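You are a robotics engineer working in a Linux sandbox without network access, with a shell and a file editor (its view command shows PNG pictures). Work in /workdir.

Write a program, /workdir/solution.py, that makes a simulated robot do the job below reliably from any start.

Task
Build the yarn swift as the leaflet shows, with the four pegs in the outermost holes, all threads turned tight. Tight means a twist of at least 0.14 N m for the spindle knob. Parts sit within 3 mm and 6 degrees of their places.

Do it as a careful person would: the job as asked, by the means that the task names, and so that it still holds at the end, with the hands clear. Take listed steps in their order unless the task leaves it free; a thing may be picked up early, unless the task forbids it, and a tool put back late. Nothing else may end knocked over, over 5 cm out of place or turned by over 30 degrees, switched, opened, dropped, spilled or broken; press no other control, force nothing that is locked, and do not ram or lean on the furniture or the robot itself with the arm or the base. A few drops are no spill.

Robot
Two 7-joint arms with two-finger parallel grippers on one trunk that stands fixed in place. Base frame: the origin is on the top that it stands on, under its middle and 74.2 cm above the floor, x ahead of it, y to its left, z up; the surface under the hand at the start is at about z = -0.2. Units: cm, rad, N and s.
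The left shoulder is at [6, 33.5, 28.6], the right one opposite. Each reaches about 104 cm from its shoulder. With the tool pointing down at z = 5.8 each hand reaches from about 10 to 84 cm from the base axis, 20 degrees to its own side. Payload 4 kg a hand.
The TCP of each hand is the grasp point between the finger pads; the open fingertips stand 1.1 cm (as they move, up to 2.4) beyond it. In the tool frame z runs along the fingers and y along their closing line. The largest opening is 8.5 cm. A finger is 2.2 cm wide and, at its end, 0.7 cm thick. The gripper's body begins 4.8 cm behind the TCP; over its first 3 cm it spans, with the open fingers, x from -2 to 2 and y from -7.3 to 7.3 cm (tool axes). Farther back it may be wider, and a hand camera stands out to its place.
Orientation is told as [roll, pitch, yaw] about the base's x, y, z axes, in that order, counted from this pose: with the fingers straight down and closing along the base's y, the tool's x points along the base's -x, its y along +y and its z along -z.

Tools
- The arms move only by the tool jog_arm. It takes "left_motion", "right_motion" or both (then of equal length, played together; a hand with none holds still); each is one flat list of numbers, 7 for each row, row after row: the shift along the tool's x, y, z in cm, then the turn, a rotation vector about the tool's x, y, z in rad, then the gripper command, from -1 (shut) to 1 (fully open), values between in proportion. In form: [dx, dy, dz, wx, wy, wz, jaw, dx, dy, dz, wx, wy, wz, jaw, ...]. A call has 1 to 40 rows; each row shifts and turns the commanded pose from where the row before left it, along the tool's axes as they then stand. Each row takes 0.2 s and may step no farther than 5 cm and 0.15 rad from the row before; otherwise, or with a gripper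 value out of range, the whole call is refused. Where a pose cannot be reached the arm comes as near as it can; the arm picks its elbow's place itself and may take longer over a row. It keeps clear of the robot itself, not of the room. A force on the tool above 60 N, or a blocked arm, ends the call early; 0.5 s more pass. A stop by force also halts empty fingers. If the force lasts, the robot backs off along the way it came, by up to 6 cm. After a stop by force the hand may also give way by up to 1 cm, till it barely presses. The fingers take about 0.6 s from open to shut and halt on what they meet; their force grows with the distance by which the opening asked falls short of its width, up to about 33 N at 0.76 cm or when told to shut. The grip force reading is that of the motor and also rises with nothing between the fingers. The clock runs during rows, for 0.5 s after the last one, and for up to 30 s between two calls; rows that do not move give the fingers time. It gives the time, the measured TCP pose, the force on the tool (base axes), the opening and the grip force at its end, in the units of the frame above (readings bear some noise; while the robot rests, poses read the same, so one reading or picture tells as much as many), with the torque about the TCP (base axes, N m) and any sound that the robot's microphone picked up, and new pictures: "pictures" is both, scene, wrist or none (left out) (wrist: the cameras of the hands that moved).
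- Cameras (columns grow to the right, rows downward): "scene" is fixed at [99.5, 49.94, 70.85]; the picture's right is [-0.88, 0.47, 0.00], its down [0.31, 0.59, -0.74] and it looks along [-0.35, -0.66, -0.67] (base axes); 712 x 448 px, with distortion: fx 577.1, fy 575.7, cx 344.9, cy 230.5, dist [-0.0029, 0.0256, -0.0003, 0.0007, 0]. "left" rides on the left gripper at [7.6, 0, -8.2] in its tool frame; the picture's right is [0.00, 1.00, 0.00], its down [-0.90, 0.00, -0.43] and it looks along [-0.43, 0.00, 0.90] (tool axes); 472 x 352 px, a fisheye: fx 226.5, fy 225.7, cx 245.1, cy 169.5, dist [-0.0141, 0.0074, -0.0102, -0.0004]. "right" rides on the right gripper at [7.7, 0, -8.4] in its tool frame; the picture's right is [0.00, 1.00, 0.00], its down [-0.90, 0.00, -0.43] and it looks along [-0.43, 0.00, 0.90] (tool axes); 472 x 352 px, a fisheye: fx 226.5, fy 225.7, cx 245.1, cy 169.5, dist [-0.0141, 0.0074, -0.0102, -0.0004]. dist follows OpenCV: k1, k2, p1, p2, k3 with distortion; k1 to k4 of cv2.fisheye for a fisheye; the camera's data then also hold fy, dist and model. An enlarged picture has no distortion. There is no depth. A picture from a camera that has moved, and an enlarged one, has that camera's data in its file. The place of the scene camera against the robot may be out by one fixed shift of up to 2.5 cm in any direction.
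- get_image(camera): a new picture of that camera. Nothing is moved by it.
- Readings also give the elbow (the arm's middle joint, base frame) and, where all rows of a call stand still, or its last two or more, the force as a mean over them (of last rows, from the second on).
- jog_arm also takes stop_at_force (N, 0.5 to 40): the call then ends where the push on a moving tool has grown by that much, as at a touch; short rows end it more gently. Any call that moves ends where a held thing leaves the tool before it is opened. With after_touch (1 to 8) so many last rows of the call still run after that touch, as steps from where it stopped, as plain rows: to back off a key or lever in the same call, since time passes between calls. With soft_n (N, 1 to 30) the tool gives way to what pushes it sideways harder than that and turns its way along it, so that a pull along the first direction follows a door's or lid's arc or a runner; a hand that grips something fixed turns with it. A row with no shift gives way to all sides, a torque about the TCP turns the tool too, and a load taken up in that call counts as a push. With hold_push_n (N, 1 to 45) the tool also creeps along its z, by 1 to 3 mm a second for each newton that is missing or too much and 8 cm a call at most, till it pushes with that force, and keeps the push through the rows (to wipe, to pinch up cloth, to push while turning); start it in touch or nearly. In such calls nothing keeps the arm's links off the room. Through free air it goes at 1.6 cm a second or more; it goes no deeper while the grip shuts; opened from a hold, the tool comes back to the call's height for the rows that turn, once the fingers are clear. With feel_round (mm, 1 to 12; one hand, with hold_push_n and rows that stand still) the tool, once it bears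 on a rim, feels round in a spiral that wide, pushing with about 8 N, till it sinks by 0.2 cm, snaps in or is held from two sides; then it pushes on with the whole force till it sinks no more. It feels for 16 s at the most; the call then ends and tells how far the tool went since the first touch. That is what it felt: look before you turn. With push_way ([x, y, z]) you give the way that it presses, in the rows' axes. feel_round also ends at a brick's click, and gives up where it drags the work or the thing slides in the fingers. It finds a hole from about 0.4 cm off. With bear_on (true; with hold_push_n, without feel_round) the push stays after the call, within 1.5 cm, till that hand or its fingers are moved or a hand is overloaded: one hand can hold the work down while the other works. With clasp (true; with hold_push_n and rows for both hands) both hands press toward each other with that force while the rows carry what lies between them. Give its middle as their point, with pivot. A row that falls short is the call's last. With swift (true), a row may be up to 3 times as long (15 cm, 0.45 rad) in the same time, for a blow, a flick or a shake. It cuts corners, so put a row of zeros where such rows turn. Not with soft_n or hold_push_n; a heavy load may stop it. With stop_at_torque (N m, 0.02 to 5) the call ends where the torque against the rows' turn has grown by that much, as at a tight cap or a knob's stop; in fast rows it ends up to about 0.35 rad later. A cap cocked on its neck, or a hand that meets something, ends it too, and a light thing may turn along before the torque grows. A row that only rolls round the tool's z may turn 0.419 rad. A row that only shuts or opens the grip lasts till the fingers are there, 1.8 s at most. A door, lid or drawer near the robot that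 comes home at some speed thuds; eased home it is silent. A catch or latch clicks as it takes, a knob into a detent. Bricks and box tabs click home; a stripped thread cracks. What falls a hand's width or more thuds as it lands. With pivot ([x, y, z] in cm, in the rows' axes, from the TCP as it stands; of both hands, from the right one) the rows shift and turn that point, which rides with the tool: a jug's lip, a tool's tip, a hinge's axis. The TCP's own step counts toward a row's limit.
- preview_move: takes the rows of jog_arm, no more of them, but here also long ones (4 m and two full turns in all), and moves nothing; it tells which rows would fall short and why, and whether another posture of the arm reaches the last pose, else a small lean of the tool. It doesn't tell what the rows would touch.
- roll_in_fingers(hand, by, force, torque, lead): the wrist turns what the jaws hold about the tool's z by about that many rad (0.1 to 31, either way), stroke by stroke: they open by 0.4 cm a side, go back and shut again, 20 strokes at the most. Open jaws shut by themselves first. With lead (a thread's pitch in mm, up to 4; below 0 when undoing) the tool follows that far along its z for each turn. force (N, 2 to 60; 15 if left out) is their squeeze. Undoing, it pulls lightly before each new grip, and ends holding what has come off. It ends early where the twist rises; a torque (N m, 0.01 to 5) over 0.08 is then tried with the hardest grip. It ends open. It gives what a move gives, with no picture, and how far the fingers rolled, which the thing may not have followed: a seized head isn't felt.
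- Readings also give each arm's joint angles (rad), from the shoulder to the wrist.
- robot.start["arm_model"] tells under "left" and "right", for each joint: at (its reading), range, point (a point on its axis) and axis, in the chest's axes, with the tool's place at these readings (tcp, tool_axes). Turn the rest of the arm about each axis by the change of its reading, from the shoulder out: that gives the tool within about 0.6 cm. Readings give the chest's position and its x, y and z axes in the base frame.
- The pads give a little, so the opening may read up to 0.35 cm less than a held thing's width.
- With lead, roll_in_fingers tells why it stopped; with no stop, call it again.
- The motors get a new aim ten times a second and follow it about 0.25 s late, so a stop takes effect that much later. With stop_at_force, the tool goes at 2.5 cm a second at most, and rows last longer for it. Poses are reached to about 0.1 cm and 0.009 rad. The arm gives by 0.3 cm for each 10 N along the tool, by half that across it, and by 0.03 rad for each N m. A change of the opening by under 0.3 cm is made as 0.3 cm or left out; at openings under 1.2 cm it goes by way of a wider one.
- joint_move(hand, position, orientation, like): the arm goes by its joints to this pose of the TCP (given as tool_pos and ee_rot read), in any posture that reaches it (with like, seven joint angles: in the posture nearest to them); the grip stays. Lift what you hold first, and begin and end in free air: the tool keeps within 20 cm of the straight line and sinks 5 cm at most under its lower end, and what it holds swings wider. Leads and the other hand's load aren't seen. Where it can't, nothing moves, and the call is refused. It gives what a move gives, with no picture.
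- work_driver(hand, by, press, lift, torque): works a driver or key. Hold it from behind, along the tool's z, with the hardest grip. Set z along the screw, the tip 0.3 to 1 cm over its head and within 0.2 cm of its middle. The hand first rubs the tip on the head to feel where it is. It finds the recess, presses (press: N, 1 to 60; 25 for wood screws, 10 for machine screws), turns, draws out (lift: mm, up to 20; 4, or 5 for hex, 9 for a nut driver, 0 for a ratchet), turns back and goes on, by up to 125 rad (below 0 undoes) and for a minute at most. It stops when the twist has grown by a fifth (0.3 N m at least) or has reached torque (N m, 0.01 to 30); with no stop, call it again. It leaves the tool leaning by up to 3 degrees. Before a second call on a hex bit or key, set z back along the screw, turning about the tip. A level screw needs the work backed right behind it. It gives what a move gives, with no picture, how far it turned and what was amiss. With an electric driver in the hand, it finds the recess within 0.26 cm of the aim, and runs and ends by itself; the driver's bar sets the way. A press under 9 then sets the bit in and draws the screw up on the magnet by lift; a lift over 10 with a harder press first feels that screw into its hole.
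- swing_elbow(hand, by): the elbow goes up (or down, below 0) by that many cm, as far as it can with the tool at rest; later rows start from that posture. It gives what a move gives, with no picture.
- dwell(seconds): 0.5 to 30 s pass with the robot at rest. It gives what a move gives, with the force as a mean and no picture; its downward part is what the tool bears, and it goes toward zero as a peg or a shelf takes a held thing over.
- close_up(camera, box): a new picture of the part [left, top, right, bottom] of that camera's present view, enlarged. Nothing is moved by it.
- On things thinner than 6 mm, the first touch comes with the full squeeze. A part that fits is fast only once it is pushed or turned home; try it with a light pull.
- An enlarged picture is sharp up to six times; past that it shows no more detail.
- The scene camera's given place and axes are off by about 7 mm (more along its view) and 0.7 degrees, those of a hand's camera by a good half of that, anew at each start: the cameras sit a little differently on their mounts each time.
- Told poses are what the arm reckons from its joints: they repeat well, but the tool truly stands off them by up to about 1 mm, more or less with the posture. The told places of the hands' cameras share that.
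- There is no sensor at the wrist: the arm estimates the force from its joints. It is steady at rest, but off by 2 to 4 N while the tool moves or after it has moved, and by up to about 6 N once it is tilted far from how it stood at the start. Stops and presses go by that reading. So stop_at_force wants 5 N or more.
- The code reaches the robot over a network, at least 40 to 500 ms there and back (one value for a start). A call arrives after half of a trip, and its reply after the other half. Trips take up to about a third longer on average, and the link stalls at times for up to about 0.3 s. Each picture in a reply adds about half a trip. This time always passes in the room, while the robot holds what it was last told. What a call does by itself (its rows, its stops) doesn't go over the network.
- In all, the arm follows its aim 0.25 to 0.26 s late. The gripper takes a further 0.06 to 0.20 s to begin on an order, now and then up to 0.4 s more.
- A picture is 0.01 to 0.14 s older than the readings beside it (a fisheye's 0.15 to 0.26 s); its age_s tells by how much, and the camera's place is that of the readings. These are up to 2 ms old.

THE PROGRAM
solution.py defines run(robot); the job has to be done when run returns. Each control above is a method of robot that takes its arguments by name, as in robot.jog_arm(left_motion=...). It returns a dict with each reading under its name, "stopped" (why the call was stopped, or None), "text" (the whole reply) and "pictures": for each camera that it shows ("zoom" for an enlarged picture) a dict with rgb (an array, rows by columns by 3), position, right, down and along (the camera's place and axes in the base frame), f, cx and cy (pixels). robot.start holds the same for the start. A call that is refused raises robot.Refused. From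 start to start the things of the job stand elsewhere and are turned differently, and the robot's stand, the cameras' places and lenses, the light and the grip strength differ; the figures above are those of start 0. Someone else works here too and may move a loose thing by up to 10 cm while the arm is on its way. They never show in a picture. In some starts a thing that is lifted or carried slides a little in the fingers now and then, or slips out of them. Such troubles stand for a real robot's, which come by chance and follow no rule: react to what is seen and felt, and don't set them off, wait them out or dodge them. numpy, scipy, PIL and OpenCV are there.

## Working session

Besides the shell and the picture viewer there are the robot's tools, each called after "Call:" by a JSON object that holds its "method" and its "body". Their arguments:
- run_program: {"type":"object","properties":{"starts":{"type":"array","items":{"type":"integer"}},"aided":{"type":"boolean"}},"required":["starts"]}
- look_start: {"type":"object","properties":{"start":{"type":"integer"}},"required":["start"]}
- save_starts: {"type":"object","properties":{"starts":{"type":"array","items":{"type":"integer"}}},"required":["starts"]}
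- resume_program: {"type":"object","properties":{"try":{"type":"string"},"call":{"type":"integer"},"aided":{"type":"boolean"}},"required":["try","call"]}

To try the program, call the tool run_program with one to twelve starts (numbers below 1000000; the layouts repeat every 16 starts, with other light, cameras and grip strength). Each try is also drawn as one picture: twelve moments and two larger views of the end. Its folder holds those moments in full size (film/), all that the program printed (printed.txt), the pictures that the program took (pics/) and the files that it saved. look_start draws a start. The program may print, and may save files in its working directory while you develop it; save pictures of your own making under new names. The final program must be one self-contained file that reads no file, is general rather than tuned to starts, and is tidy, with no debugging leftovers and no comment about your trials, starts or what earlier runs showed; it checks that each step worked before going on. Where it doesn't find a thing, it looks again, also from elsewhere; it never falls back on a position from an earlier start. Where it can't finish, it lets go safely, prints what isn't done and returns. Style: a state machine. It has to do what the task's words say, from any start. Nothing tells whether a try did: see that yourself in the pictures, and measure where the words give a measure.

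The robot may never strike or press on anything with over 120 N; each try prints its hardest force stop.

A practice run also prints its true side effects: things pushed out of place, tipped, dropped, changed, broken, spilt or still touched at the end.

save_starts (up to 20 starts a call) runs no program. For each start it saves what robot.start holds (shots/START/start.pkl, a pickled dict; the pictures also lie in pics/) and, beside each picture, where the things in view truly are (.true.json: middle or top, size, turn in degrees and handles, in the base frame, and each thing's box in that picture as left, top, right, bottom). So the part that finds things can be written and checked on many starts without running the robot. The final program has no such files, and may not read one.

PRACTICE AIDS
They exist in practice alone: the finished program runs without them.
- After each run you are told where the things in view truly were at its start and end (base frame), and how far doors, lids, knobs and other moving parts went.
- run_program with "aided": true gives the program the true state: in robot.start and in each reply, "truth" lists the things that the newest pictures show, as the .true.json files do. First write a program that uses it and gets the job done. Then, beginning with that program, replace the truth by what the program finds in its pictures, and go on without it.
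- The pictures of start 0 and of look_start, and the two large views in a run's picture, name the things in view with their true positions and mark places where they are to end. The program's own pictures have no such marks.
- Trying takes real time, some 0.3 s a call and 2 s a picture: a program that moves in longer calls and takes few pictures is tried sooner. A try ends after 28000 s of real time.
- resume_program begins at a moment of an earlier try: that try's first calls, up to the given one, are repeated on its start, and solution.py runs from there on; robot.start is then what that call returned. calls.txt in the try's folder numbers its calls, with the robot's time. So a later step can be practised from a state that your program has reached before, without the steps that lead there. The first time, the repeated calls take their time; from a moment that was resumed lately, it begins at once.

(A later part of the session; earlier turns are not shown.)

```bash
cd /workdir; cat src/e_arm.py src/f_bench.py
```

```text
# ---------------------------------------------------------------- arms

WIDE_OPEN = 8.5
UPPER_ARM, FOREARM, WRIST = 42.1, 31.45, 31.0
REACH = UPPER_ARM + FOREARM - 1.2
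LOWEST_ELBOW = 36.5


def split(tool):
    """A tool's attitude as the heading of its camera side and a swing from straight down."""
    lean = swing(-Z, tool[:3, 2])
    return bearing(pose(turn=-lean)[:3, :3] @ tool[:3, 0]), lean


def blend(a, b, share):
    step = inverse(a) @ b
    return a @ pose(share * step[:3, 3], share * rotvec(step))


class Arm:
    """One arm with its gripper and camera.

    `aim` is the commanded pose, `tool` the read one, `load` the held part in the tool's frame.
    """

    def __init__(self, robot, side):
        self.robot, self.side = robot, side
        self.sign = 1 if side == "left" else -1
        start = robot.start
        first_joint, second_joint = start["arm_model"][side]["point"][:2]
        self.shoulder = at_height(first_joint, second_joint[2]) + start["chest position"]
        self.opening, self.fix, self.load = WIDE_OPEN, np.eye(4), None
        self.read(start)
        self.aim = self.tool
        self.first_view = self.view_of(start["pictures"][side])
        self.mount = inverse(self.tool) @ self.first_view.told

    def read(self, reply):
        reading = lambda name: np.array(reply[f"{self.side}_{name}"])
        turn = Rotation.from_euler("xyz", reading("ee_rot")).as_matrix() @ np.diag([-1, 1, -1])
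        self.tool = pose(reading("tool_pos"), turn)
        self.gap, self.force = float(reading("finger_gap")), reading("force")
        self.moment, self.joints, self.elbow = reading("moment"), reading("joint angles"), reading("elbow")
        self.roll = -self.sign * self.joints[6]
        return reply

    def twist(self, tool):
        """About the last joint's angle; it is zero with the camera away from the shoulder."""
        wrist = apply(tool, -WRIST * Z) - self.shoulder
        return wrap(split(tool)[0] - bearing(wrist))

    def strain(self, tool, leeway=0.0):
        """How awkward a pose is, with leeway to either side and above; infinite where it is out of reach."""
        wrist = apply(tool, -WRIST * Z) - self.shoulder
        stretch = norm(wrist + np.copysign(leeway, wrist @ tool[:3, 1]) * tool[:3, 1] + 2 * leeway * Z)
        twist, across = abs(self.twist(tool)), -self.sign * tool[1, 3]
        if not 30 < stretch < REACH or twist > 2.4 or across > 32:
            return np.inf
        elbow = self.highest_elbow(tool)
        bend = norm(swing(self.shoulder + wrist - elbow, tool[:3, 2]))
        if bend > 1.95 or elbow[2] < LOWEST_ELBOW:
            return np.inf
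        excess = np.maximum([stretch - 66, 0.4 - bend, across - 15, LOWEST_ELBOW + 8 - elbow[2]], 0)
        return 0.1 * twist ** 2 + excess @ (excess[0] / 30, 3, 0.05, excess[3] / 6)

    def highest_elbow(self, tool):
        wrist = apply(tool, -WRIST * Z) - self.shoulder
        cosine = (UPPER_ARM ** 2 + wrist @ wrist - FOREARM ** 2) / (2 * UPPER_ARM * norm(wrist))
        slope = np.arcsin(unit(wrist)[2]) + np.arccos(min(cosine, 1))
        return self.shoulder + UPPER_ARM * (np.cos(slope) * compass(bearing(wrist)) + np.sin(slope) * Z)

    def route(self, start, goals, step=4.5):
        """Poses a row apart that lead through the goals, without winding the wrist over its stop."""
        poses, twist = [start], self.twist(start)
        if start is self.aim:
            twist = self.roll + wrap(twist - self.roll)
        for goal in goals:
            origin = poses[-1]
            (heading, lean), (last_heading, last_lean) = split(origin), split(goal)
            turn = self.twist(goal) - twist
            twist += turn
            turn += wrap(last_heading - heading - turn)
            shift = goal[:3, 3] - origin[:3, 3]
            rows = int(max(norm(shift) / step, np.hypot(turn, norm(last_lean - lean)) / 0.14)) + 1
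            while True:
                leg = [pose(origin[:3, 3] + k * shift, lean + k * (last_lean - lean))
                       @ tool_pose((0, 0, 0), heading + k * turn) for k in np.linspace(0, 1, rows + 1)]
                if max(norm(rotvec(inverse(a) @ b)) for a, b in zip(leg, leg[1:])) < 0.149:
                    break
                rows += 1
            poses += leg[1:]
        return poses[1:]

    def move(self, *goals, step=4.5, opening=None, rest=0, **options):
        """Go through the goals. Returns why the robot stopped early, or None."""
        poses = self.route(self.aim, goals, step)
        poses += [poses[-1] if poses else self.aim] * rest
        return self.follow(poses or [self.aim], opening, **options)

    def go(self, *goals, **options):
        """A move that has to arrive."""
        stopped = self.move(*goals, rest=1, **options)
        if stopped:
            raise Setback(stopped)

    def follow(self, poses, opening=None, **options):
        if opening is not None:
            self.opening = np.clip(opening, 0, WIDE_OPEN)
        for first in range(0, len(poses), 40):
            path = [self.aim] + poses[first:first + 40]
            steps = [inverse(a) @ b for a, b in zip(path, path[1:])]
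            rows = [[*s[:3, 3], *rotvec(s), 2 * self.opening / WIDE_OPEN - 1] for s in steps]
            motion = {f"{self.side}_motion": np.round(rows, 6).ravel().tolist()}
            stopped = self.read(self.robot.jog_arm(**motion, **options))["stopped"]
            if stopped:
                self.aim = self.tool
                return stopped
            short = norm((path[-1] - self.tool)[:3, 3])
            self.aim = blend(path[-1], self.tool, 0.3 if short < 0.5 else 1.0)
            if short > 1.5:
                return "the arm fell short"
        return None

    def screw(self, axis, by, pace, push, **options):
        """Turn clockwise about an upright axis by `pace` a row, bearing down with a push (N)."""
        angles = np.r_[0, 0, np.arange(0, by, pace)]
        self.move(*[turn_about(axis, -angle * Z) @ self.aim for angle in angles], rest=1, hold_push_n=push, **options)

    def steady_torque(self):
        self.read(self.robot.dwell(seconds=1.0))
        self.aim = self.tool
        return self.moment[2]

    def cruise(self, poses):
        """A long move in free air. A low elbow is raised on the way, to keep it off the leaflet."""
        legs = 1 if self.highest_elbow(poses[-1])[2] > LOWEST_ELBOW + 18 else len(poses) // 9 + 1
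        for leg in np.array_split(poses, legs):
            self.go(*leg)
            room = self.highest_elbow(self.tool)[2] - self.elbow[2]
            if self.elbow[2] - room < LOWEST_ELBOW + 10 and room > 1.2:
                self.read(self.robot.swing_elbow(hand=self.side, by=float(room)))
                note("elbow", self.side, round(room, 1), self.elbow, self.highest_elbow(self.tool), (self.tool - self.aim)[:3, 3])  # dev

    def untangle(self):
        """Bring a shoulder that has turned over back to its usual posture, high in free air."""
        if self.joints[1] > 0.05 and abs(self.joints[2]) < 1.3:
            return
        self.go(shifted(self.aim, max(0, 33 - self.aim[2, 3]) * Z))
        self.read(self.robot.joint_move(hand=self.side, position=[50, 30 * self.sign, 33], orientation=[0, 0, np.pi],
                                        like=[0, 0.4, 0, 1.4, 0, 1.3, 0]))
        self.aim = self.tool

    def hull(self):
        """Points all over the hand, opened wide if it is empty, and all over its load as it may sag."""
        points = list(hand_skin(round(self.gap)))
        if not self.load:
            return np.vstack([*points, *hand_skin(WIDE_OPEN)])
        skin, up = self.load.skin, self.tool[2, :3]
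        return np.vstack([*points, skin, skin - np.outer(0.5 + 0.2 * norm(np.cross(skin, up)), up)])

    def view_of(self, picture):
        return View(picture, self.fix, self.tool, self.gap, self.load)

    def look(self):
        return self.view_of(self.robot.get_image(camera=self.side)["pictures"][self.side])

    def close_up(self, points, margin):
        """An enlarged picture that takes in the points and a margin (cm) round them."""
        eye = self.tool @ self.mount @ self.fix
        points = np.reshape(points, (-1, 3))
        pixels, _ = self.first_view.project(apply(self.first_view.pose @ inverse(eye), points))
        size = np.array(self.first_view.rgb.shape[1::-1])
        rim = margin * self.first_view.focal[0] / norm(points - eye[:3, 3]).min()
        half = np.clip(np.ptp(pixels, axis=0).max() / 2 + rim, 40, 140)
        middle = np.clip((pixels.min(0) + pixels.max(0)) / 2, half, size - half)
        box = np.r_[middle - half, middle + half].astype(int).tolist()
        return self.view_of(self.robot.close_up(camera=self.side, box=box)["pictures"]["zoom"])

    def viewpoint(self, point, distance, twist, lean):
        """A tool pose from which the camera looks at the point, drawn in until it is in reach."""
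        tool = tool_pose(point, bearing(point - self.shoulder) + twist, lean)
        tool = shifted(tool, point - apply(tool @ self.mount, distance * Z))
        for _ in range(40):
            wrist = apply(tool, -WRIST * Z) - self.shoulder
            if norm(wrist) < REACH - 3:
                break
            tool = shifted(tool, -compass(bearing(wrist)))
        return tool

    def rest_pose(self):
        return tool_pose(self.shoulder + (40, 17 * self.sign, 7), -0.6 * self.sign)


# ---------------------------------------------------------------- the bench

# The leaflet: height of each part's seat on the spindle (at scale 1) and its turn against the base.
STACK = {"cross foot": (0.0, np.pi / 2), "bush": (2.0, 0), "dark arm": (4.8, np.pi / 4),
         "pale arm": (4.8, 3 * np.pi / 4), "collar": (6.8, 0), "knob": (8.0, 0)}
PEGS = ("peg 1", "peg 2", "peg 3", "peg 4")
ARMS = ("dark arm", "pale arm")


def kind_of(name):
    return "peg" if name in PEGS else name


class Relief:
    """Heights of all that is on the board.

    Slopes stand for the leaflet behind it and for things beyond its ends; `spare` sets them back.
    """

    CELL = 0.2
    CORNER = np.array([-80, -50])

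    def __init__(self, board, bodies, spare=(0, 0)):
        self.frame, self.widened = inverse(board.pose), {}
        x, y = np.meshgrid(*[np.arange(low, -low, self.CELL, dtype=np.float32) for low in self.CORNER])
        behind = np.sign(self.frame[1, 3]) * y - board.shape.half[1] - 2.5 - spare[1]
        beyond = np.abs(x) - board.shape.half[0] - 6 - spare[0]
        self.heights = np.float32(np.maximum(np.clip(2.3 * behind, 0, 29), np.clip(beyond, 0, 15)) - 0.9)
        skins = [apply(self.frame, solid.skin) for body in bodies for solid in body.solids()]
        for skin in sorted(skins, key=lambda points: points[:, 2].max()):
            cv2.fillConvexPoly(self.heights, cv2.convexHull(self.cells(skin)), skin[:, 2].max())

    def cells(self, points):
        cells = np.round((points[:, :2] - self.CORNER) / self.CELL).astype(np.int32)
        return np.clip(cells, 0, np.int32(self.heights.shape[::-1]) - 1)

    def lift(self, points, beside, above):
        """How far the points must rise to be that far beside or above everything."""
        if beside not in self.widened:
            size = 2 * round(beside / self.CELL) + 1
            self.widened[beside] = cv2.dilate(self.heights, cv2.getStructuringElement(cv2.MORPH_ELLIPSE, (size, size)))
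        points = apply(self.frame, points)
        cols, rows = self.cells(points).T
        return np.max(self.widened[beside][rows, cols] + above - points[:, 2])


class Bench:
    """What is known of the board and the parts. `fitted` names those that are built in."""

    def __init__(self, board, scale):
        self.board, self.scale, self.kit = board, scale, kit(scale)
        self.table = Body(Block(scale, 200, 200, -20, -1), board.pose)
        self.parts, self.fitted = {}, ["base"]

    @property
    def axis(self):
        return self.parts["base"].place

    @property
    def cross(self):
        """The fitted parts that turn round the spindle."""
        return [name for name in self.fitted if name in ARMS + PEGS]

    def without(self, *names):
        return [self.board] + [body for name, body in self.parts.items() if name not in names]

    def around(self, name):
        """What may hide or bear a part, and doesn't move with it."""
        return [self.table] + self.without(name, *(self.fitted if name in self.fitted else ()))

    def relief(self, name=None):
        """The relief, if need be without a part. Where that lies off the board, the table is clear."""
        if name not in self.parts:
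            return Relief(self.board, self.without())
        frame = inverse(self.board.pose)
        x, y, _ = apply(frame, self.parts[name].middle)
        out = np.array([abs(x), y * np.sign(frame[1, 3])]) - self.board.shape.half[:2]
        return Relief(self.board, self.without(name), np.maximum(out + 2, 0))

    def ground_under(self, points):
        """The points of the table, the felt or the rack that lie under these."""
        local = apply(inverse(self.board.pose), points)
        local[..., 2] = -self.scale
        for block in self.board.shape.bodies:
            over = np.all(np.abs(local - block.middle)[..., :2] < block.shape.half[:2], axis=-1)
            local[..., 2] = np.where(over, block.shape.top, local[..., 2])
        return apply(self.board.pose, local)

    def ground(self, name, middle, *half_size):
        """A grid of the points on which a part may rest."""
        seat = self.scale * STACK[name][0] if name in self.cross[:2] else 0
        return self.ground_under(grid(pose(middle, self.board.pose[:3, :3]), *half_size, 0.25)) + seat * Z

    def settled(self, body):
        """A part that seems nearly level is level, and one nearly on the ground is on it."""
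        up = body.pose[:3, 2]
        if abs(up[2]) < 0.99:
            return body
        body = body.turned(swing(up, np.sign(up[2]) * Z))
        sink = self.ground_under(body.middle)[2] - body.skin[:, 2].min()
        return body.at(shifted(body.pose, sink * (abs(sink) < 0.3) * Z))

    def joined(self, names):
        return Body(Group(*[self.parts[name] for name in names]), pose())

    def displace(self, names, motion):
        for name in names:
            self.parts[name] = self.parts[name].at(motion @ self.parts[name].pose)

    def with_cross_turned(self, angle):
        bench = copy(self)
        bench.parts = dict(self.parts)
        bench.displace(self.cross, turn_about(self.axis, angle * Z))
        return bench

    def turn_home(self):
        """The angle by which the cross has to turn to stand as in the leaflet."""
        return wrap(rotvec(self.as_in_leaflet("dark arm").pose @ inverse(self.parts["dark arm"].pose))[2], np.pi)

    def under_cross(self, name):
        cross = Relief(self.board, [self.parts[part] for part in self.cross], (99, 99))
        return cross.lift(self.parts[name].skin, 1.0, 0) > 2.5

    def host(self, name, seat):
        """What a part's seat belongs to: an arm for a peg, else the swift as far as it is built."""
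        if name in PEGS:
            return self.joined([min(ARMS, key=lambda arm: self.parts[arm].distance(seat[None, :3, 3])[0])])
        return self.joined([other for other in self.fitted if other != name])

    def rack_places(self):
        return [self.board.pose @ pose(self.scale * np.array([37.25, y, 2])) for y in (10.5, 3.5, -3.5, -10.5)]

    def seats(self, name):
        """The poses in which a part may be fitted; of the pegs' holes, the farthest from the rack first."""
        if name in PEGS:
            holes = [self.parts[arm].pose @ pose(self.scale * np.array([x, 0, 2])) for arm in ARMS for x in (18, -18)]
            taken = [self.parts[peg].place for peg in PEGS if peg in self.fitted and peg != name]
            holes = [hole for hole in holes if all(norm(hole[:3, 3] - place) > 8 for place in taken)]
            return sorted(holes, key=lambda hole: hole[:3, 3] @ self.board.pose[:3, 0])
        if name == "pale arm":
            return [self.parts["dark arm"].pose @ pose(turn=np.pi / 2 * Z)]
        return [self.as_in_leaflet(name).pose]

    def as_in_leaflet(self, name):
        height, turn = STACK[name]
        return Body(self.kit[name], self.parts["base"].pose @ pose(self.scale * height * Z, turn * Z))

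    def in_the_way(self, name):
        """Loose parts that lie where this one goes, or so near that they could not be gripped afterwards."""
        if not isinstance(self.kit[kind_of(name)], Bar):
            return []
        seated = self.as_in_leaflet(name)
        relief, room = Relief(self.board, [seated], (99, 99)), 3.4 + 0.7 * STACK[name][0]
        return [other for other in STACK if other != name and other not in self.fitted and
                max(relief.lift(self.parts[other].skin, 2.2, 0) * (name == "cross foot"),
                    relief.lift(self.parts[other].place[None], room, 0)) > 1]

    def lay_bys(self, name):
        """Poses on free felt between the arms: first upright, then lying in various directions."""
        shape, board = self.kit[kind_of(name)], self.board
        swift = [self.as_in_leaflet(bar) for bar in ("cross foot",) + ARMS * (name in ("collar", "knob"))]
        relief, later = self.relief(name), Relief(board, swift, (99, 99))
        spots = grid(board.pose, *(board.shape.half[:2] - (10, 3.5)), 1).reshape(-1, 3)
        spots = spots[np.argsort(norm(spots - (board.place[0] - 2, 0, 0)))]
        yaws = np.arange(0, 2 * np.pi, np.pi / 4) + bearing(board.pose[:3, 0])
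        if isinstance(shape, Bar):
            attitudes = [(0, yaw) for yaw in yaws[:4]]
        else:
            attitudes = [(0, 0)] * (name not in PEGS) + [(np.pi / 2, yaw) for yaw in yaws]
        for (roll, yaw), room in product(attitudes, (4.0, 2.4, 1.2)):
            body = resting(shape, pose(turn=yaw * Z)[:3, :3] @ pose(turn=roll * X)[:3, :3])
            skin = body.skin
            for spot in spots:
                if relief.lift(skin + spot, room, 0) < 0.1 and later.lift(skin + spot, 2.2 * len(swift), 0) < 0.1:
                    yield shifted(body.pose, spot)
                    break


# ---------------------------------------------------------------- planning

LEANS = (0.0, 0.15, 0.35, 0.55, 0.8, -0.3, -0.55, -0.8, 1.0, -1.0, 1.3, -1.3, 1.57, -1.57)
SIDESTEP = 4.0
BEST_LEAN = {"collar": 0.15, "knob": 0.0}


@dataclass
class Plan:
    """The tool poses at which to pick a part and to put it, in its final place or aside."""
    cost: float
    arm: Arm
    pick: np.ndarray
    put: np.ndarray
    opening: float
    final: bool = False


def grip_width(shape):
    if isinstance(shape, Bar):
        return 2 * shape.half[1]
    return 2 * (shape.radius - shape.distance(np.array([shape.radius * X + shape.top / 2 * Z]))[0])


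def pinches(name, shape, final):
    """Where a part may be taken, the best place first."""
    if isinstance(shape, Bar):
        return [shape.middle - offset * X for offset in (0.0, 3.9, 6.0, 9.0)[final:]]
    return [share * shape.top * Z for share in ((0.38, 0.5, 0.65) if name in PEGS else (0.5,))]


@lru_cache(maxsize=None)
def grips(name, shape, final):
    """Tool poses in a part's frame, with their costs, in series from deep to shallow."""
    leans, shifts = ((0.0,), (0.0,)) if final and name == "knob" else (LEANS, (0.0, 0.5, -0.5))
    places, width, found = pinches(name, shape, final), grip_width(shape), []

    def spares_head(grip):
        """Pads or knuckles that pinch a peg's head can't hold its neck."""
        head = apply(inverse(grip), 0.885 * shape.top * Z)
        return abs(head[0]) > 1.75 and apply(grip, hand_skin(width)[0])[:, 2].max() < 0.8 * shape.top

    for lean, place, shift in product(leans, places, shifts):
        cost = 2 * abs(lean - BEST_LEAN.get(kind_of(name), 0.35)) + 0.4 * (norm(place - places[0]) + abs(shift))
        series = [(cost + 3 * (0.8 - depth) ** 2, tool_pose(place, 0, lean) @ pose((shift, 0, depth - fingertip(width))))
                  for depth in np.arange(0.8, -0.35, -0.1)]
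        found.append([(cost, grip) for cost, grip in series if name not in PEGS or spares_head(grip)])
    return sorted(filter(None, found), key=lambda series: series[0][0])


def symmetries(name, shape):
    """The turns that leave a part as it was."""
    spins = [pose(turn=2 * np.pi * k * Z) for k in np.linspace(0, 1, 2 if isinstance(shape, Bar) else 24, False)]
    if name in ("bush", "collar"):
        spins += [pose(shape.top * Z, np.pi * X) @ spin for spin in spins]
    return spins


def leeway(final):
    """The room to move that the arm needs round a pose: it looks at a final place from either side."""
    return SIDESTEP if final else 1.0


def crowding(relief, tool, width):
    """The cost of having the hand at a pose, and the opening that there is room for."""
    fingers, _ = hand_skin(width)
    if relief.lift(apply(tool, fingers), 0.2, 0.24) < 0:
        for cost, play, beside in ((0.0, 1.6, 1.0), (0.4, 1.6, 0.4), (1.5, 0.7, 0.2)):
            fingers, rest = (apply(tool, points) for points in hand_skin(width + play))
            if relief.lift(fingers, beside, 0.24) < 0 and relief.lift(rest, 1.2, 0.9) < 0:
                return cost, width + play
    return np.inf, None


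def best_stance(arm, frames, grip, relief, width, leeway=0.0):
    """Of a part's like poses, the one that suits a grip best: cost, that pose's number, opening."""
    best = np.inf, None, None
    for number, frame in enumerate(frames):
        tool = frame @ grip
        if tool[2, 2] < -0.5:
            cost = arm.strain(tool, leeway) + 2 * abs(tool[2, 1]) + 0.5 * (1 + tool[2, 2])
            if cost < best[0]:
                extra, opening = crowding(relief, tool, width)
                if cost + extra < best[0]:
                    best = cost + extra, number, opening
    return best


def cheapest(plans):
    return min((plan for plan in plans if plan and plan.cost < np.inf), key=lambda plan: plan.cost, default=None)


def plan_move(arms, relief, name, body, goals, final):
    """The best way to bring a part to one of the goals in one grip, or None."""
    turns, width, plans = symmetries(name, body.shape), grip_width(body.shape), []
    starts, ends = [body.pose @ turn for turn in turns], [goal @ turn for goal in goals for turn in turns]

    def attempt(arm, cost, grip):
        pick_cost, pick, opening = best_stance(arm, starts, grip, relief, width)
        put_cost, put, room = best_stance(arm, ends * (pick is not None), grip, relief, width, leeway(final))
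        if put is None:
            return None
        return Plan(cost + pick_cost + put_cost, arm, starts[pick] @ grip, ends[put] @ grip, min(opening, room), final)

    for series, arm in product(grips(name, body.shape, final), arms):
        if any(plan.cost < series[0][0] for plan in plans):
            break
        if attempt(arm, *series[-1]):
            plans.append(next(filter(None, (attempt(arm, *grip) for grip in series))))
    return cheapest(plans)


def plan_for(arms, bench, name, due):
    """A plan to fit a part or, where it isn't due or one grip won't do, to lay it down better. Else None."""
    if bench.under_cross(name):
        return None
    body, relief = bench.parts[name], bench.relief(name)
    seats = bench.seats(name)[:1] if due else [bench.as_in_leaflet(name).pose]

    def plan(start, goals, final=False):
        return plan_move(arms, relief, name, body.at(start), goals, final)

    direct = due and plan(body.pose, seats, True)
    if direct:
        return direct
    lay_bys = list(bench.lay_bys(name))
    upright = [lay_by for lay_by in lay_bys if tilt(lay_by) < 0.1]
    # A part that leans out of reach is gripped as if it stood straighter; it settles when let go.
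    righting = swing(body.pose[:3, 2], Z)
    turns = [share * righting for share in ((0, 0.5, 0.75, 1.0) if 0.1 < norm(righting) < 0.7 else (0,))]
    options = []
    for lay_by in lay_bys:
        if options and tilt(lay_by) > 0.1 and upright:
            break
        onward = plan(lay_by, seats, True) or tilt(lay_by) > 0.1 and plan(lay_by, upright)
        for turn in turns if onward else ():
            found = plan(body.turned(turn).pose, [shifted(lay_by, norm(turn) * body.shape.half[1] * Z)])
            if found:
                found.cost += onward.cost + 3 * norm(turn) ** 0.3
                options.append(found)
    return cheapest(options)


def plan_turn(arms, bench, angle):
    """A plan to turn the cross by one of its arms, if that is worth it and nothing is in its way."""
    if not bench.cross or abs(angle) < 0.06:
        return None
    turns = [turn_about(bench.axis, share * angle * Z) for share in np.linspace(0, 1, 31)]
    skin, loose, plans = bench.joined(bench.cross).skin, bench.without(*bench.fitted), []
    room = [distance_to(loose, apply(turn, skin)).min() for turn in turns]
    if min(room) < min(room[0], 0.4):
        return None
    for name in bench.cross[:2]:
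        bar, width = bench.parts[name], grip_width(bench.kit[name])
        before, after = bench.relief(name), bench.with_cross_turned(angle).relief(name)
        for arm, offset, heading in product(arms, (9, -9), (0, np.pi)):
            pick = bar.pose @ tool_pose(bar.shape.middle + offset * X + (fingertip(width) - 0.5) * Z, heading)
            (pick_cost, opening), (put_cost, _) = crowding(before, pick, width), crowding(after, turns[-1] @ pick, width)
            strain = sum(arm.strain(turn @ pick, leeway(False)) for turn in turns[::15])
            plans.append(Plan(pick_cost + put_cost + strain, arm, pick, turns[-1] @ pick, opening))
    return cheapest(plans)


def plan_drag(arms, bench, name):
    """A plan to roll or draw a part a little into the open, with the shut fingers on top of it."""
    body, relief, plans = bench.parts[name], bench.relief(name), []
    ways, edges = compass(np.arange(16) * np.pi / 8), body.edges(body.middle + 30 * Z)[:, :3]
    blocked = [sum(relief.lift(body.skin + far * way, 0, 0) > 0.5 for far in (0.5, 1, 1.5, 2, 3)) for way in ways]
    way = unit(unit(at_height(bench.board.place - body.middle, 0)) - blocked @ ways)
    top = edges[np.argmax(edges[:, 2] - 0.05 * norm(edges - body.middle))]
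    place = top + 0.5 * unit(at_height(body.middle - top, 0)) + (fingertip(0) + 0.5) * Z
    for arm, heading in product(arms, (bearing(way), bearing(-way))):
        pick = tool_pose(place, heading)
        put = shifted(pick, 2 * way)
        plans.append(Plan(sum(arm.strain(tool) + crowding(relief, tool, 0)[0] for tool in (pick, put)), arm, pick, put, 0))
    return cheapest(plans)
```

```bash
cd /workdir; cat src/g_crew.py
```

```text
# ---------------------------------------------------------------- moving and looking about

SURE = 0.3
CALIBRATION_VIEWS = ((-1.9, 0.4, 28, 12), (-1.0, -0.15, 23, 18), (0.0, 0.35, 23, 18),
                     (1.0, -0.15, 23, 18), (1.9, 0.4, 28, 26))


class Crew:
    """Both arms at the bench. One works while the other waits aside."""

    def __init__(self, robot):
        self.arms = Arm(robot, "left"), Arm(robot, "right")
        self.active, self.bench = self.arms[1], None

    def survey(self):
        """Find the board and calibrate the cameras on it. Returns the views taken."""
        views = [arm.first_view for arm in self.arms]
        for arm in self.arms:
            arm.untangle()
            arm.go(shifted(arm.aim, max(0, 28 - arm.aim[2, 3]) * Z), tool_pose((50, 26 * arm.sign, 33), 0, 0.15))
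            views.append(arm.look())
        board, _ = find_board(views, 0.5, 0.4)
        heights = []
        for number, arm in enumerate(self.arms):
            other = self.arms[1 - number]
            other.go(shifted(other.aim, max(0, 28 - other.aim[2, 3]) * Z), other.rest_pose())
            taken, along = [], X * np.sign(board.pose[1, 0]) * arm.sign
            for twist, lean, distance, offset in CALIBRATION_VIEWS:
                tool = arm.viewpoint(apply(board.pose, offset * along), distance, twist * arm.sign, lean)
                arm.go(shifted(tool, max(0, 16 - tool[2, 3]) * Z))
                taken.append(arm.look())
            arm.fix, height = calibrate(taken, board)
            for view in views[number:4:2]:
                view.pose = view.told @ arm.fix
            views += taken
            heights.append(height)
        self.bench = Bench(*find_board(views, np.mean(heights), 0.0))
        return views

    def travel(self, arm, goal):
        """Take a hand and its load to a pose, over whatever is in the way."""
        if arm is not self.active:
            self.travel(self.active, self.active.rest_pose())
            self.active = arm
        relief, hull = self.bench.relief(), arm.hull()
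        step, margin = (2.0, 1.2) if arm.load else (3.0, 2.0)
        path = [arm.aim] + arm.route(arm.aim, [goal], step)
        straight = np.array([tool[2, 3] for tool in path])
        needed = straight + [relief.lift(apply(tool, hull), margin, 0.8 * margin) for tool in path]
        needed = np.maximum(needed, straight.min() if arm.load else straight)
        needed[[0, -1]] = np.maximum(needed, straight)[[0, -1]]
        apart = np.abs(np.subtract.outer(*[np.arange(len(path))] * 2))
        rises = np.max(needed - step * np.maximum(apart - 1, 0), axis=1) - straight
        path = [shifted(tool, rise * Z) for tool, rise in zip(path, rises)]
        if not arm.load and arm.opening < WIDE_OPEN:
            arm.go(path.pop(0))
            arm.opening = WIDE_OPEN
        arm.cruise([*path, goal])

    def vantage(self, point, distance):
        """The arm and pose that suit a look at a point from above. A hand with a load does its own looking."""
        relief, options = self.bench.relief(), []
        hulls = {arm: arm.hull() for arm in ([self.active] if self.active.load else self.arms)}
        for arm, twist, lean in product(hulls, np.linspace(-2, 2, 9), (0.1, 0.35, 0.6)):
            tool = arm.viewpoint(point, distance, twist, lean)
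            ends = [tool @ pose(side * Y) for side in (-5, 5)]
            rise = max(0, *[relief.lift(apply(end, hulls[arm]), 2.0, 1.6) for end in ends])
            tool = shifted(tool, rise * Z)
            slant = norm(unit((tool @ arm.mount)[:3, 3] - point)[:2])
            effort = 0.15 * abs(twist - arm.roll) + 0.6 * (arm is not self.active)
            strain = max(arm.strain(shifted(end, rise * Z)) for end in ends)
            options.append((min(strain, 99) + 5 * slant ** 2 + rise / 5 + effort, arm, tool))
        return min(options, key=lambda option: option[0])[1:]

    def overlook(self, point):
        arm, tool = self.vantage(point, 27)
        self.travel(arm, tool)
        return arm.look()

    def close_ups(self, body):
        """Two enlarged pictures of a body from above."""
        arm, tool = self.vantage(body.middle, 17 + 0.45 * body.shape.half.max())
        views = []
        for side in (-5, 5):
            self.travel(arm, tool @ pose(side * Y))
            views.append(arm.close_up(body.skin, 2.0))
        return views

    def lookouts(self):
        board = self.bench.board
        return [apply(board.pose, board.shape.half * (x, y * np.sign(board.pose[0, 1]), 0))
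                for y in (0.6, -0.4) for x in (-0.7, -0.25, 0.2, 0.65)]

    def candidates(self, name, views):
        """Where the views seem to show a part, anywhere on or near the board."""
        bench, kind = self.bench, kind_of(name)
        found = sightings(kind, bench.kit[kind], views, bench.ground(name, bench.board.place, 52, 28), bench.around(name))
        return [guess for guess in found[:3] if guess.support > 0.75 * SURE]

    def inspect(self, name, guess):
        """Measure a part in close-ups of where it is thought to be. Returns whether it is there."""
        kind, reach, others = kind_of(name), guess.shape.half.max() + 5, self.bench.around(name)
        for _ in range(2):
            views = self.close_ups(guess)
            found = [measure(kind, guess, views, others, (0.5,))]
            if name in PEGS and found[0].support < SURE:
                found = [likeliest(measure(kind, body, views, others, (0.5,)) for body in leanings(guess))]
            found += sightings(kind, guess.shape, views, self.bench.ground(name, guess.middle, reach, reach), others, 2)[:2]
            body = likeliest(measure(kind, body, views, others, (0.3, 0.15)) for body in found)
            if name == "knob":
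                body = right_way_round(body, views, guess)
            note("inspect", name, guess.middle, round(guess.support, 2), "->", body.middle, round(tilt(body.pose), 2), round(body.support, 2))  # dev
            in_full_view, guess = norm((body.middle - guess.middle)[:2]) < 1.8, body
            if in_full_view or body.support < 0.6 * SURE:
                break
        if body.support > SURE:
            self.bench.parts[name] = self.bench.settled(body)
        return body.support > SURE

    def locate(self, name, views=()):
        """Find a part: where it was last or the views show it, then afresh. Returns whether it did."""
        lookouts, tried = self.lookouts(), []
        for guess in self.candidates(name, views)[:1] if views else [self.bench.parts[name]]:
            if self.inspect(name, guess):
                return True
            lookouts = [guess.middle] + sorted(lookouts, key=lambda point: norm(point - guess.middle))
        views = []
        for lookout in lookouts:
            views.append(self.overlook(lookout))
            for guess in self.candidates(name, views):
                if all(norm(guess.middle - place) > 2 for place in tried):
                    if self.inspect(name, guess):
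                        return True
                    tried.append(guess.middle)
        return False

    def motion(self, names, views):
        """These parts of the swift as one body, whose pose is how the views show it to have moved."""
        bench = self.bench
        body, others, axis = bench.joined(names), bench.without(*names), pose(bench.axis)
        yaws = np.linspace(-0.72, 0.72, 17) if len(names) > 1 else np.linspace(-1.53, 1.53, 35)
        best = likeliest(fit(body.at(turn_about(axis[:3, 3], yaw * Z)), views, (0.6, 0.6, 0), 0.05 * Z, others, axis)
                         for yaw in yaws)
        best = fit(best, views, (0.2, 0.2, 0), 0.02 * Z, others, best.pose @ axis)
        note("swift", names[0], apply(best.pose, axis[:3, 3]), round(np.degrees(rotvec(best.pose)[2]), 1), round(best.support, 2))  # dev
        return best

    def locate_swift(self):
        """Measure where the swift stands, and how its feet and its arms are turned."""
        bench = self.bench
        stand = [name for name in bench.fitted if name not in bench.cross]
        for _ in range(3):
            views, seen = self.close_ups(bench.joined(stand + bench.cross[:2])), False
            for names in filter(None, (bench.cross, stand)):
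                found = self.motion([name for name in names if name not in PEGS], views)
                if found.support > (0.55 if seen else 0.85) * SURE:
                    bench.displace(names, turn_about(bench.axis, rotvec(found.pose)))
                if found.support > 0.85 * SURE:
                    bench.displace(bench.fitted, pose(apply(found.pose, bench.axis) - bench.axis))
                    seen = True
            if seen:
                return
            topmost = (["base"] + bench.cross[:2])[-1]
            before = bench.parts[topmost]
            if not self.locate(topmost):
                break
            shift, bench.parts[topmost] = bench.parts[topmost].place - before.place, before
            bench.displace(bench.fitted, pose(at_height(shift, 0)))
        raise Setback("the swift can't be made out")
```

```bash
cd /workdir; cat src/h_job.py
```

```text
# ---------------------------------------------------------------- the job

MOST_TRIES = 14
TIGHT = 0.2
WRIST_RANGE = 2.3


def way_out(tool):
    """The most upward direction in which the fingers can leave a part."""
    return unit(Z - tool[2, 1] * tool[:3, 1])


class Job:
    """The state machine. Each state does one step, checks it and returns the next state.

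    `name` is the part in work and `goal` the pose that it is to end in. `drift` is the motion
    from there to where the hand's camera sees that pose.
    """

    def __init__(self, robot):
        self.robot, self.crew, self.tries = robot, Crew(robot), Counter()
        self.name, self.views = "board", []
        self.bench = self.plan = self.goal = self.drift = None

    def run(self):
        state = self.survey
        while state and self.tries[self.name] < MOST_TRIES:
            try:
                self.robot.tag = f"{state.__name__} {self.name}"; note("==", len(self.robot.log), self.robot.tag); _S[len(self.robot.log)] = self.robot.tag, snapshot(self)  # dev
                state = state()
            except (Setback, self.robot.Refused) as trouble:
                print(f"{self.name}: {trouble}")
                note("SETBACK", trouble)  # dev
                self.tries[self.name] += 1
                state = self.recover
        if state:
            self.give_up()

    # ---- states

    def survey(self):
        self.views = self.crew.survey()
        self.bench = self.crew.bench
        for peg, place in zip(PEGS, self.bench.rack_places()):
            self.bench.parts[peg] = Body(self.bench.kit["peg"], place)
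        return self.take_stock

    def take_stock(self):
        self.views += [self.crew.overlook(point) for point in self.crew.lookouts()[:3]]
        for self.name in ("pale arm", "dark arm", "base", "cross foot", "collar", "bush", "knob"):
            if self.name not in self.bench.parts and not self.crew.locate(self.name, self.views):
                raise Setback("it is nowhere in sight")
        self.views = []
        return self.choose

    def choose(self):
        """Find the next part of the leaflet, or one that lies in its way."""
        self.crew.locate_swift()
        if not self.left_to_do():
            return self.review
        due = self.left_to_do()[0]
        self.name = (self.bench.in_the_way(due) + [due])[0]
        return self.devise if self.crew.locate(self.name) else self.uncover

    def uncover(self):
        """A part that can't be seen may lie under the cross."""
        self.tries[self.name] += 1
        self.plan = cheapest(plan_turn(self.crew.arms, self.bench, angle) for angle in (0.5, -0.5))
        if not self.plan:
            raise Setback("it is nowhere in sight")
        return self.turn_cross

    def devise(self):
        """Plan the part's move. The cross is kept as in the leaflet, unless it hinders that."""
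        arms, bench, due = self.crew.arms, self.bench, self.name == self.left_to_do()[0]
        for angle in (bench.turn_home(), 0, 0.4, -0.4, 0.8, -0.8):
            turn = plan_turn(arms, bench, angle)
            move = (turn or angle == 0) and plan_for(arms, bench.with_cross_turned(angle), self.name, due)
            if move:
                self.plan = turn or move
                note("plan", self.name, round(angle, 2), self.plan.arm.side, self.plan.final, round(self.plan.cost, 1), self.plan.pick[:3, 3], self.plan.put[:3, 3])  # dev
                return self.turn_cross if turn else self.reach
        self.plan = plan_drag(arms, bench, self.name)
        if not self.plan:
            raise Setback("it can't be gripped where it is")
        return self.drag

    def turn_cross(self):
        plan, axis = self.plan, self.bench.axis
        arm, turn = plan.arm, rotvec(plan.put @ inverse(plan.pick))
        self.hover()
        self.descend()
        arm.move(opening=0)
        arm.go(*[turn_about(axis, share * turn) @ plan.pick for share in np.linspace(0, 1, 20)], stop_at_force=10)
        arm.move(opening=plan.opening)
        self.bench.displace(self.bench.cross, turn_about(axis, turn))
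        self.tries[self.name] += 1
        return self.choose

    def drag(self):
        arm, way = self.plan.arm, (self.plan.put - self.plan.pick)[:3, 3]
        self.hover()
        self.descend()
        if arm.move(shifted(arm.aim, -1.2 * Z), step=0.1, stop_at_force=5):
            note("drag", (arm.tool - self.plan.pick)[:3, 3], arm.force, way)  # dev
            arm.move(shifted(arm.aim, way), step=0.2, rest=1, hold_push_n=6)
        note("dragged", (arm.tool - self.plan.pick)[:3, 3], arm.force)  # dev
        arm.go(shifted(arm.aim, 2 * Z), step=0.4)
        self.tries[self.name] += 1
        return self.choose

    def reach(self):
        """Bring the open hand over the part, and see that it still lies there."""
        plan, body = self.plan, self.bench.parts[self.name]
        self.hover()
        turn = 0.3 / body.shape.half.max() * (isinstance(body.shape, Bar) or tilt(body.pose) > 0.2)
        seen = fit(body, [self.arm.look()], (0.4, 0.4, 0), turn * Z, self.bench.without(self.name), pose(body.middle))
        note("reach", seen.middle - body.middle, round(seen.support, 2))  # dev
        if seen.support < 0.8 * SURE or norm(seen.middle - body.middle) > 0.5:
            raise Setback("it is no longer where it was")
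        plan.pick = seen.pose @ inverse(body.pose) @ plan.pick
        self.bench.parts[self.name] = seen
        return self.grip

    def grip(self):
        arm, plan, body = self.arm, self.plan, self.bench.parts[self.name]
        self.descend()
        arm.move(opening=0)
        arm.load = self.bench.parts.pop(self.name).at(inverse(plan.pick) @ body.pose)
        self.goal, self.drift = plan.put @ arm.load.pose, pose()
        self.feel_load()
        off_goal = at_height((body.pose - self.goal)[:3, 3], 0)
        if self.name == "knob" and plan.final and norm(off_goal) < 0.5:
            self.drift = pose(off_goal)
            return self.screw_on
        arm.go(shifted(arm.aim, (0.6 - body.shape.bottom) * way_out(plan.pick)), step=0.5)
        self.feel_load()
        return self.align if plan.final else self.lay_down

    def lay_down(self):
        arm = self.arm
        self.crew.travel(arm, self.over(2.0))
        arm.load = self.load_in([arm.close_up(self.held.middle, 8.0)])
        arm.go(self.over(2.0))
        arm.move(self.over(0.0), step=0.25, stop_at_force=6)
        self.let_go()
        self.tries[self.name] += 1
        return self.choose

    def align(self):
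        """Measure the held part and its seat in the same pictures, taken from either side."""
        arm, views, since_slide = self.arm, [], 0
        near_side = np.copysign(SIDESTEP, (inverse(self.over(0.0)) @ arm.aim)[1, 3])
        for side in (near_side, -near_side):
            self.crew.travel(arm, self.over(self.clearance() + 1.1) @ pose(side * Y))
            self.feel_load()
            views.append(arm.close_up([self.mouth(), self.held.place, apply(self.held.pose, arm.load.shape.top * Z)], 3.0))
            seen = self.load_in(views[-1:])
            if norm(seen.place - arm.load.place) > 0.5:
                arm.load, since_slide = seen, len(views) - 1
        arm.load, self.drift = self.load_in(views[since_slide:]), self.drift_in(views)
        if arm.strain(self.over(self.clearance())) == np.inf:
            raise Setback("it has slid too far in the fingers")
        return self.enter

    def enter(self):
        """Start the part on the spindle or in its hole, and see that nothing was pushed aside by that."""
        arm, before = self.arm, self.arm.load
        touch = self.clearance() - before.shape.half[2] * (isinstance(before.shape, Bar) and before.shape.notch < 0)
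        arm.go(self.over(self.clearance() + 1.0), step=2.0)
        arm.go(self.over(touch + 0.5), step=1.0)
        arm.move(self.over(touch - 0.9), step=0.15, stop_at_force=6)
        self.feel_load()
        depth = touch - self.height()
        note("enter depth", round(depth, 2), (arm.tool - self.over(0))[:2, 3], arm.force)  # dev
        if self.name == "knob":
            return self.screw_on if depth > 0.2 else self.lift_off
        views = [arm.close_up([self.mouth(), self.held.middle], 4.0)]
        seen = self.load_in(views)
        depth -= norm(seen.place - before.place)
        if self.name in PEGS:
            host = self.bench.host(self.name, self.goal).at(self.drift)
            depth += (fit(host, views, (0.1, 0.1, 0.6), 0, self.bench.without(*ARMS)).place - host.place)[2]
        note("net depth", round(depth, 2))  # dev
        if depth > 0.45:
            return self.lower
        arm.load = seen
        return self.lift_off

    def lower(self):
        for _ in range(2):
            self.arm.move(self.over(0.0 if self.name in PEGS else -0.15), step=0.25, stop_at_force=7)
            self.feel_load()
            note("lower", (self.arm.tool - self.over(0))[:3, 3], self.arm.force)  # dev
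            if self.height() < 0.6:
                self.let_go()
                return self.check
        return self.lift_off

    def lift_off(self):
        """The part didn't go on: take it off for another try."""
        self.arm.go(shifted(self.arm.aim, (self.clearance() + 1.2 - self.height()) * Z), step=0.8)
        if self.tries[self.name] % 3 == 2:
            raise Setback("it doesn't go on in this grip")
        self.tries[self.name] += 1
        return self.align

    def screw_on(self):
        """Turn the knob down stroke by stroke, until it has twice stood up to a twist."""
        arm, axis, torque = self.arm, self.mouth(), 0.0
        wound_up = tool_pose(at_height(axis, self.over(0.0)[2, 3]), bearing(axis - arm.shoulder) + WRIST_RANGE)
        self.bench.parts["knob"], arm.load = arm.load.at(self.goal), None
        for _ in range(40):
            snug = torque > 0.6 * TIGHT
            # Bearing down keeps the swift from turning along on the felt.
            arm.screw(axis, 0.15 if snug else arm.twist(arm.aim) + WRIST_RANGE, 0.135, 9, stop_at_torque=0.19)
            arm.screw(axis, 0.13, 0.04, 11)
            # The torque reading has an offset, which shows once the fingers are open.
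            torque = arm.steady_torque()
            note("stroke", round(arm.twist(arm.aim), 2), round(arm.roll, 2), (arm.tool - wound_up)[:3, 3], arm.gap)  # dev
            arm.move(opening=self.plan.opening)
            torque -= arm.steady_torque()
            note("torque", round(torque, 2))  # dev
            if snug and torque > TIGHT:
                self.crew.locate_swift()
                self.goal = self.bench.parts["knob"].pose = self.bench.seats("knob")[0]
                return self.check
            # Bearing down has left the commanded pose too low, so the hand winds back at a height.
            arm.go(shifted(arm.aim, Z), shifted(wound_up, Z))
            arm.aim = arm.tool
            arm.go(wound_up)
            arm.move(opening=0)
            if arm.gap < grip_width(self.bench.kit["knob"]) - 0.6:
                raise Setback("it is no longer on the spindle")
        raise Setback("it doesn't get tight")

    def check(self):
        """See that the part sits in its place."""
        bench, name, body = self.bench, self.name, self.bench.parts[self.name]
        views = self.crew.close_ups(body)
        seen = seat = body.at(self.host_in(views).pose @ self.goal)
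        for doubt in (0.7, 0.15):
            seen = fit(seen, views, (0.05, 0.05, doubt), 0.03 * doubt * Z, bench.without(name))
        note("check", seen.middle - seat.middle, round(colour_match(kind_of(name), seen, views), 2), round(seen.support, 2))  # dev
        if seen.support * colour_match(kind_of(name), seen, views) < 0.7 * SURE:
            raise Setback("it isn't in its place")
        if seen.place[2] > max(seat.place[2], body.place[2]) + 0.3:
            bench.parts[name] = seen
            raise Setback("it doesn't sit right")
        bench.fitted.append(name)
        return self.choose

    def recover(self):
        """Take stock of the hand after a setback."""
        arm = self.arm
        if arm.load and self.holding():
            return self.replan
        if arm.load:
            over_seat = self.plan.final and norm((self.held.pose - self.goal)[:2, 3]) < 0.6
            if not over_seat:
                self.goal = shifted(self.held.pose, (self.bench.board.place[2] - self.held.skin[:, 2].min()) * Z)
            self.let_go()
            return self.check if over_seat and self.name != "knob" else self.choose
        if arm.opening == 0:
            arm.move(opening=self.plan.opening)
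        arm.untangle()
        return self.survey if not self.bench else self.take_stock if self.views else self.choose

    def replan(self):
        """Find a new way for a part that is still held: to its place or, for a new grip, aside."""
        arm, bench, name = self.arm, self.bench, self.name
        self.crew.locate_swift()
        persist = self.plan.final and self.tries[name] % 3 > 0
        for final in (True,) * persist + (False,) + (True,) * self.plan.final:
            for goal in bench.seats(name) if final else bench.lay_bys(name):
                ends = [goal @ turn for turn in symmetries(name, arm.load.shape)]
                _, best, opening = best_stance(arm, [shifted(end, 0.25 * Z) for end in ends], inverse(arm.load.pose),
                                               bench.relief(), grip_width(arm.load.shape), leeway(final))
                if best is not None:
                    self.goal, self.drift, self.plan.final, self.plan.opening = ends[best], pose(), final, opening
                    return self.align if final else self.lay_down
        return self.set_down

    def set_down(self):
        """Put the part on whatever is under it."""
        self.arm.move(shifted(self.arm.aim, -20 * Z), step=0.5, stop_at_force=6)
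        self.goal = self.held.pose
        self.let_go()
        return self.choose

    def review(self):
        """See that the cross stands as in the leaflet, and that all pegs are still in it."""
        bench = self.bench
        self.name, self.plan = "cross", plan_turn(self.crew.arms, bench, bench.turn_home())
        if self.plan and self.tries[self.name] < 2:
            return self.turn_cross
        for name in PEGS:
            seat = bench.parts[name]
            if not self.crew.inspect(name, seat) or norm((bench.parts[name].middle - seat.middle)[:2]) > 1.5:
                bench.fitted.remove(name)
                raise Setback(f"{name} has come out")
        return self.finish

    def finish(self):
        self.crew.travel(self.arm, self.arm.rest_pose())
        print("The swift is built.")
        return None

    def give_up(self):
        """Say what is left, put down what is held and take the hand away."""
        arm, troubles = self.arm, suppress(Setback, self.robot.Refused)
        print("Not done: " + ", ".join(self.left_to_do() or ["the last check"]))
        with troubles:
            if arm.load and self.holding():
                self.plan.final = False
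                self.replan()()
        with troubles:
            if arm.load and self.holding():
                self.set_down()
            arm.move(opening=max(arm.opening, arm.gap + 1.5))
            arm.move(shifted(arm.aim, max(0, 26 - arm.aim[2, 3]) * Z))

    # ---- what the states share

    @property
    def arm(self):
        return self.crew.active

    @property
    def held(self):
        """The held part in the base frame."""
        return self.arm.load.at(self.arm.tool @ self.arm.load.pose)

    def left_to_do(self):
        return [name for name in (*STACK, *PEGS) if not self.bench or name not in self.bench.fitted]

    def hover(self):
        """Bring the open hand over the plan's first pose."""
        plan = self.plan
        hand = np.vstack([*hand_skin(WIDE_OPEN), *hand_skin(plan.opening)])
        rise = self.bench.relief().lift(apply(plan.pick, hand), 2.0, 1.6)
        self.crew.travel(plan.arm, shifted(plan.pick, rise * way_out(plan.pick)))

    def descend(self):
        arm, pick, up = self.arm, self.plan.pick, way_out(self.plan.pick)
        arm.go(shifted(pick, (arm.aim - pick)[:3, 3] @ up * up), opening=self.plan.opening)
        arm.move(pick, step=0.5, rest=3, stop_at_force=10)
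        if norm((arm.tool - pick)[:3, 3]) > 0.4:
            raise Setback("the fingers didn't get down to it")

    def over(self, height):
        """The tool's pose with the held part that high over its goal."""
        return shifted(self.drift @ self.goal @ inverse(self.arm.load.pose), height * Z)

    def height(self):
        return (self.arm.tool - self.over(0.0))[2, 3]

    def mouth(self):
        """Where the part has to go on or in: the spindle's tip, or the top of a peg's hole."""
        tip = apply(self.bench.parts["base"].pose, self.bench.kit["spindle"].top * Z)
        return apply(self.drift, self.goal[:3, 3] if self.name in PEGS else tip)

    def clearance(self):
        """How high over its goal the held part is clear of that."""
        return self.mouth()[2] - self.arm.load.at(self.drift @ self.goal).skin[:, 2].min()

    def holding(self):
        return -0.45 < self.arm.gap - grip_width(self.arm.load.shape) < 0.9

    def feel_load(self):
        if not self.holding():
            raise Setback("it isn't in the fingers")

    def let_go(self):
        self.arm.move(opening=max(self.plan.opening, self.arm.gap + 0.7, 2 * self.arm.load.shape.half[1] + 0.5))
        self.bench.parts[self.name], self.arm.load = self.arm.load.at(self.goal), None

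    def load_in(self, views):
        """The held part as the views show it. It can slide along the pads and turn between them."""
        before, views = self.arm.load, [view.in_hand() for view in views]
        fingers, pinch = finger_bodies(grip_width(before.shape) + 0.06), pose(1.5 * Z, swing(Z, -self.arm.tool[2, :3]))

        def settle(start, sideways, downward):
            load = fit(start, views, (sideways, 0.1, downward), (0.01, downward / 4, 0.01), fingers, pinch)
            return fit(load, views, (0.15, 0.1, 0.15), (0.01, 0.04, 0.01), fingers, pinch)

        found = [settle(before, *doubts) for doubts in ((0.15, 0.15), (0.02, 0.6), (0.6, 0.6))]
        if likeliest(found).support < SURE:
            found += [settle(before.at(pinch @ pose((x, 0, z), turn * Y) @ inverse(pinch) @ before.pose), 0.4, 0.4)
                      for x, z, turn in product((-1, 0, 1), (0, 1), (-0.4, -0.2, 0, 0.2, 0.4))]
        load = max(found, key=lambda body: body.support / (1 + 0.3 * min(norm(body.middle - before.middle), 1)))
        note("load", load.place - before.place, rotvec(load.pose @ inverse(before.pose)), round(load.support, 2))  # dev
        return load if load.support > 0.7 * SURE else before

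    def host_in(self, views):
        """What the part goes onto, as one body whose pose is how the views show it to have moved."""
        host, about = self.bench.host(self.name, self.goal), pose(self.mouth())
        others = [body for body in self.bench.without() if body not in host.shape.bodies]
        for doubt in (0.5, 0.15):
            host = fit(host, views, (doubt, doubt, 0.2), doubt / 15 * Z, others, host.pose @ about)
        note("host", apply(host.pose, about[:3, 3]) - about[:3, 3], rotvec(host.pose), round(host.support, 2))  # dev
        if host.support < 0.7 * SURE:
            raise Setback("its seat isn't where it was")
        return host

    def drift_in(self, views):
        """How far the views show the goal to be from where it was thought to be."""
        bench, host = self.bench, self.host_in(views)
        if self.name in PEGS:
            return host.pose
        spindle = Body(bench.kit["spindle"], host.pose @ bench.parts["base"].pose)
        axis = fit(spindle, views, 0.06, 0, [host]).place
        note("tip", axis - spindle.place)  # dev
        drift = shifted(host.pose, axis - spindle.place)
        if self.name != "pale arm":
            return drift
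        dark = fit(bench.joined(["dark arm"]).at(drift), views, 0.15, 0.03 * Z, about=pose(axis))
        note("dark", rotvec(dark.pose @ inverse(drift)), round(dark.support, 2))  # dev
        if dark.support < 0.8 * SURE:
            raise Setback("the dark arm has turned")
        return turn_about(axis, rotvec(dark.pose @ inverse(drift))) @ drift


def run(robot):
    Job(robot).run()
```

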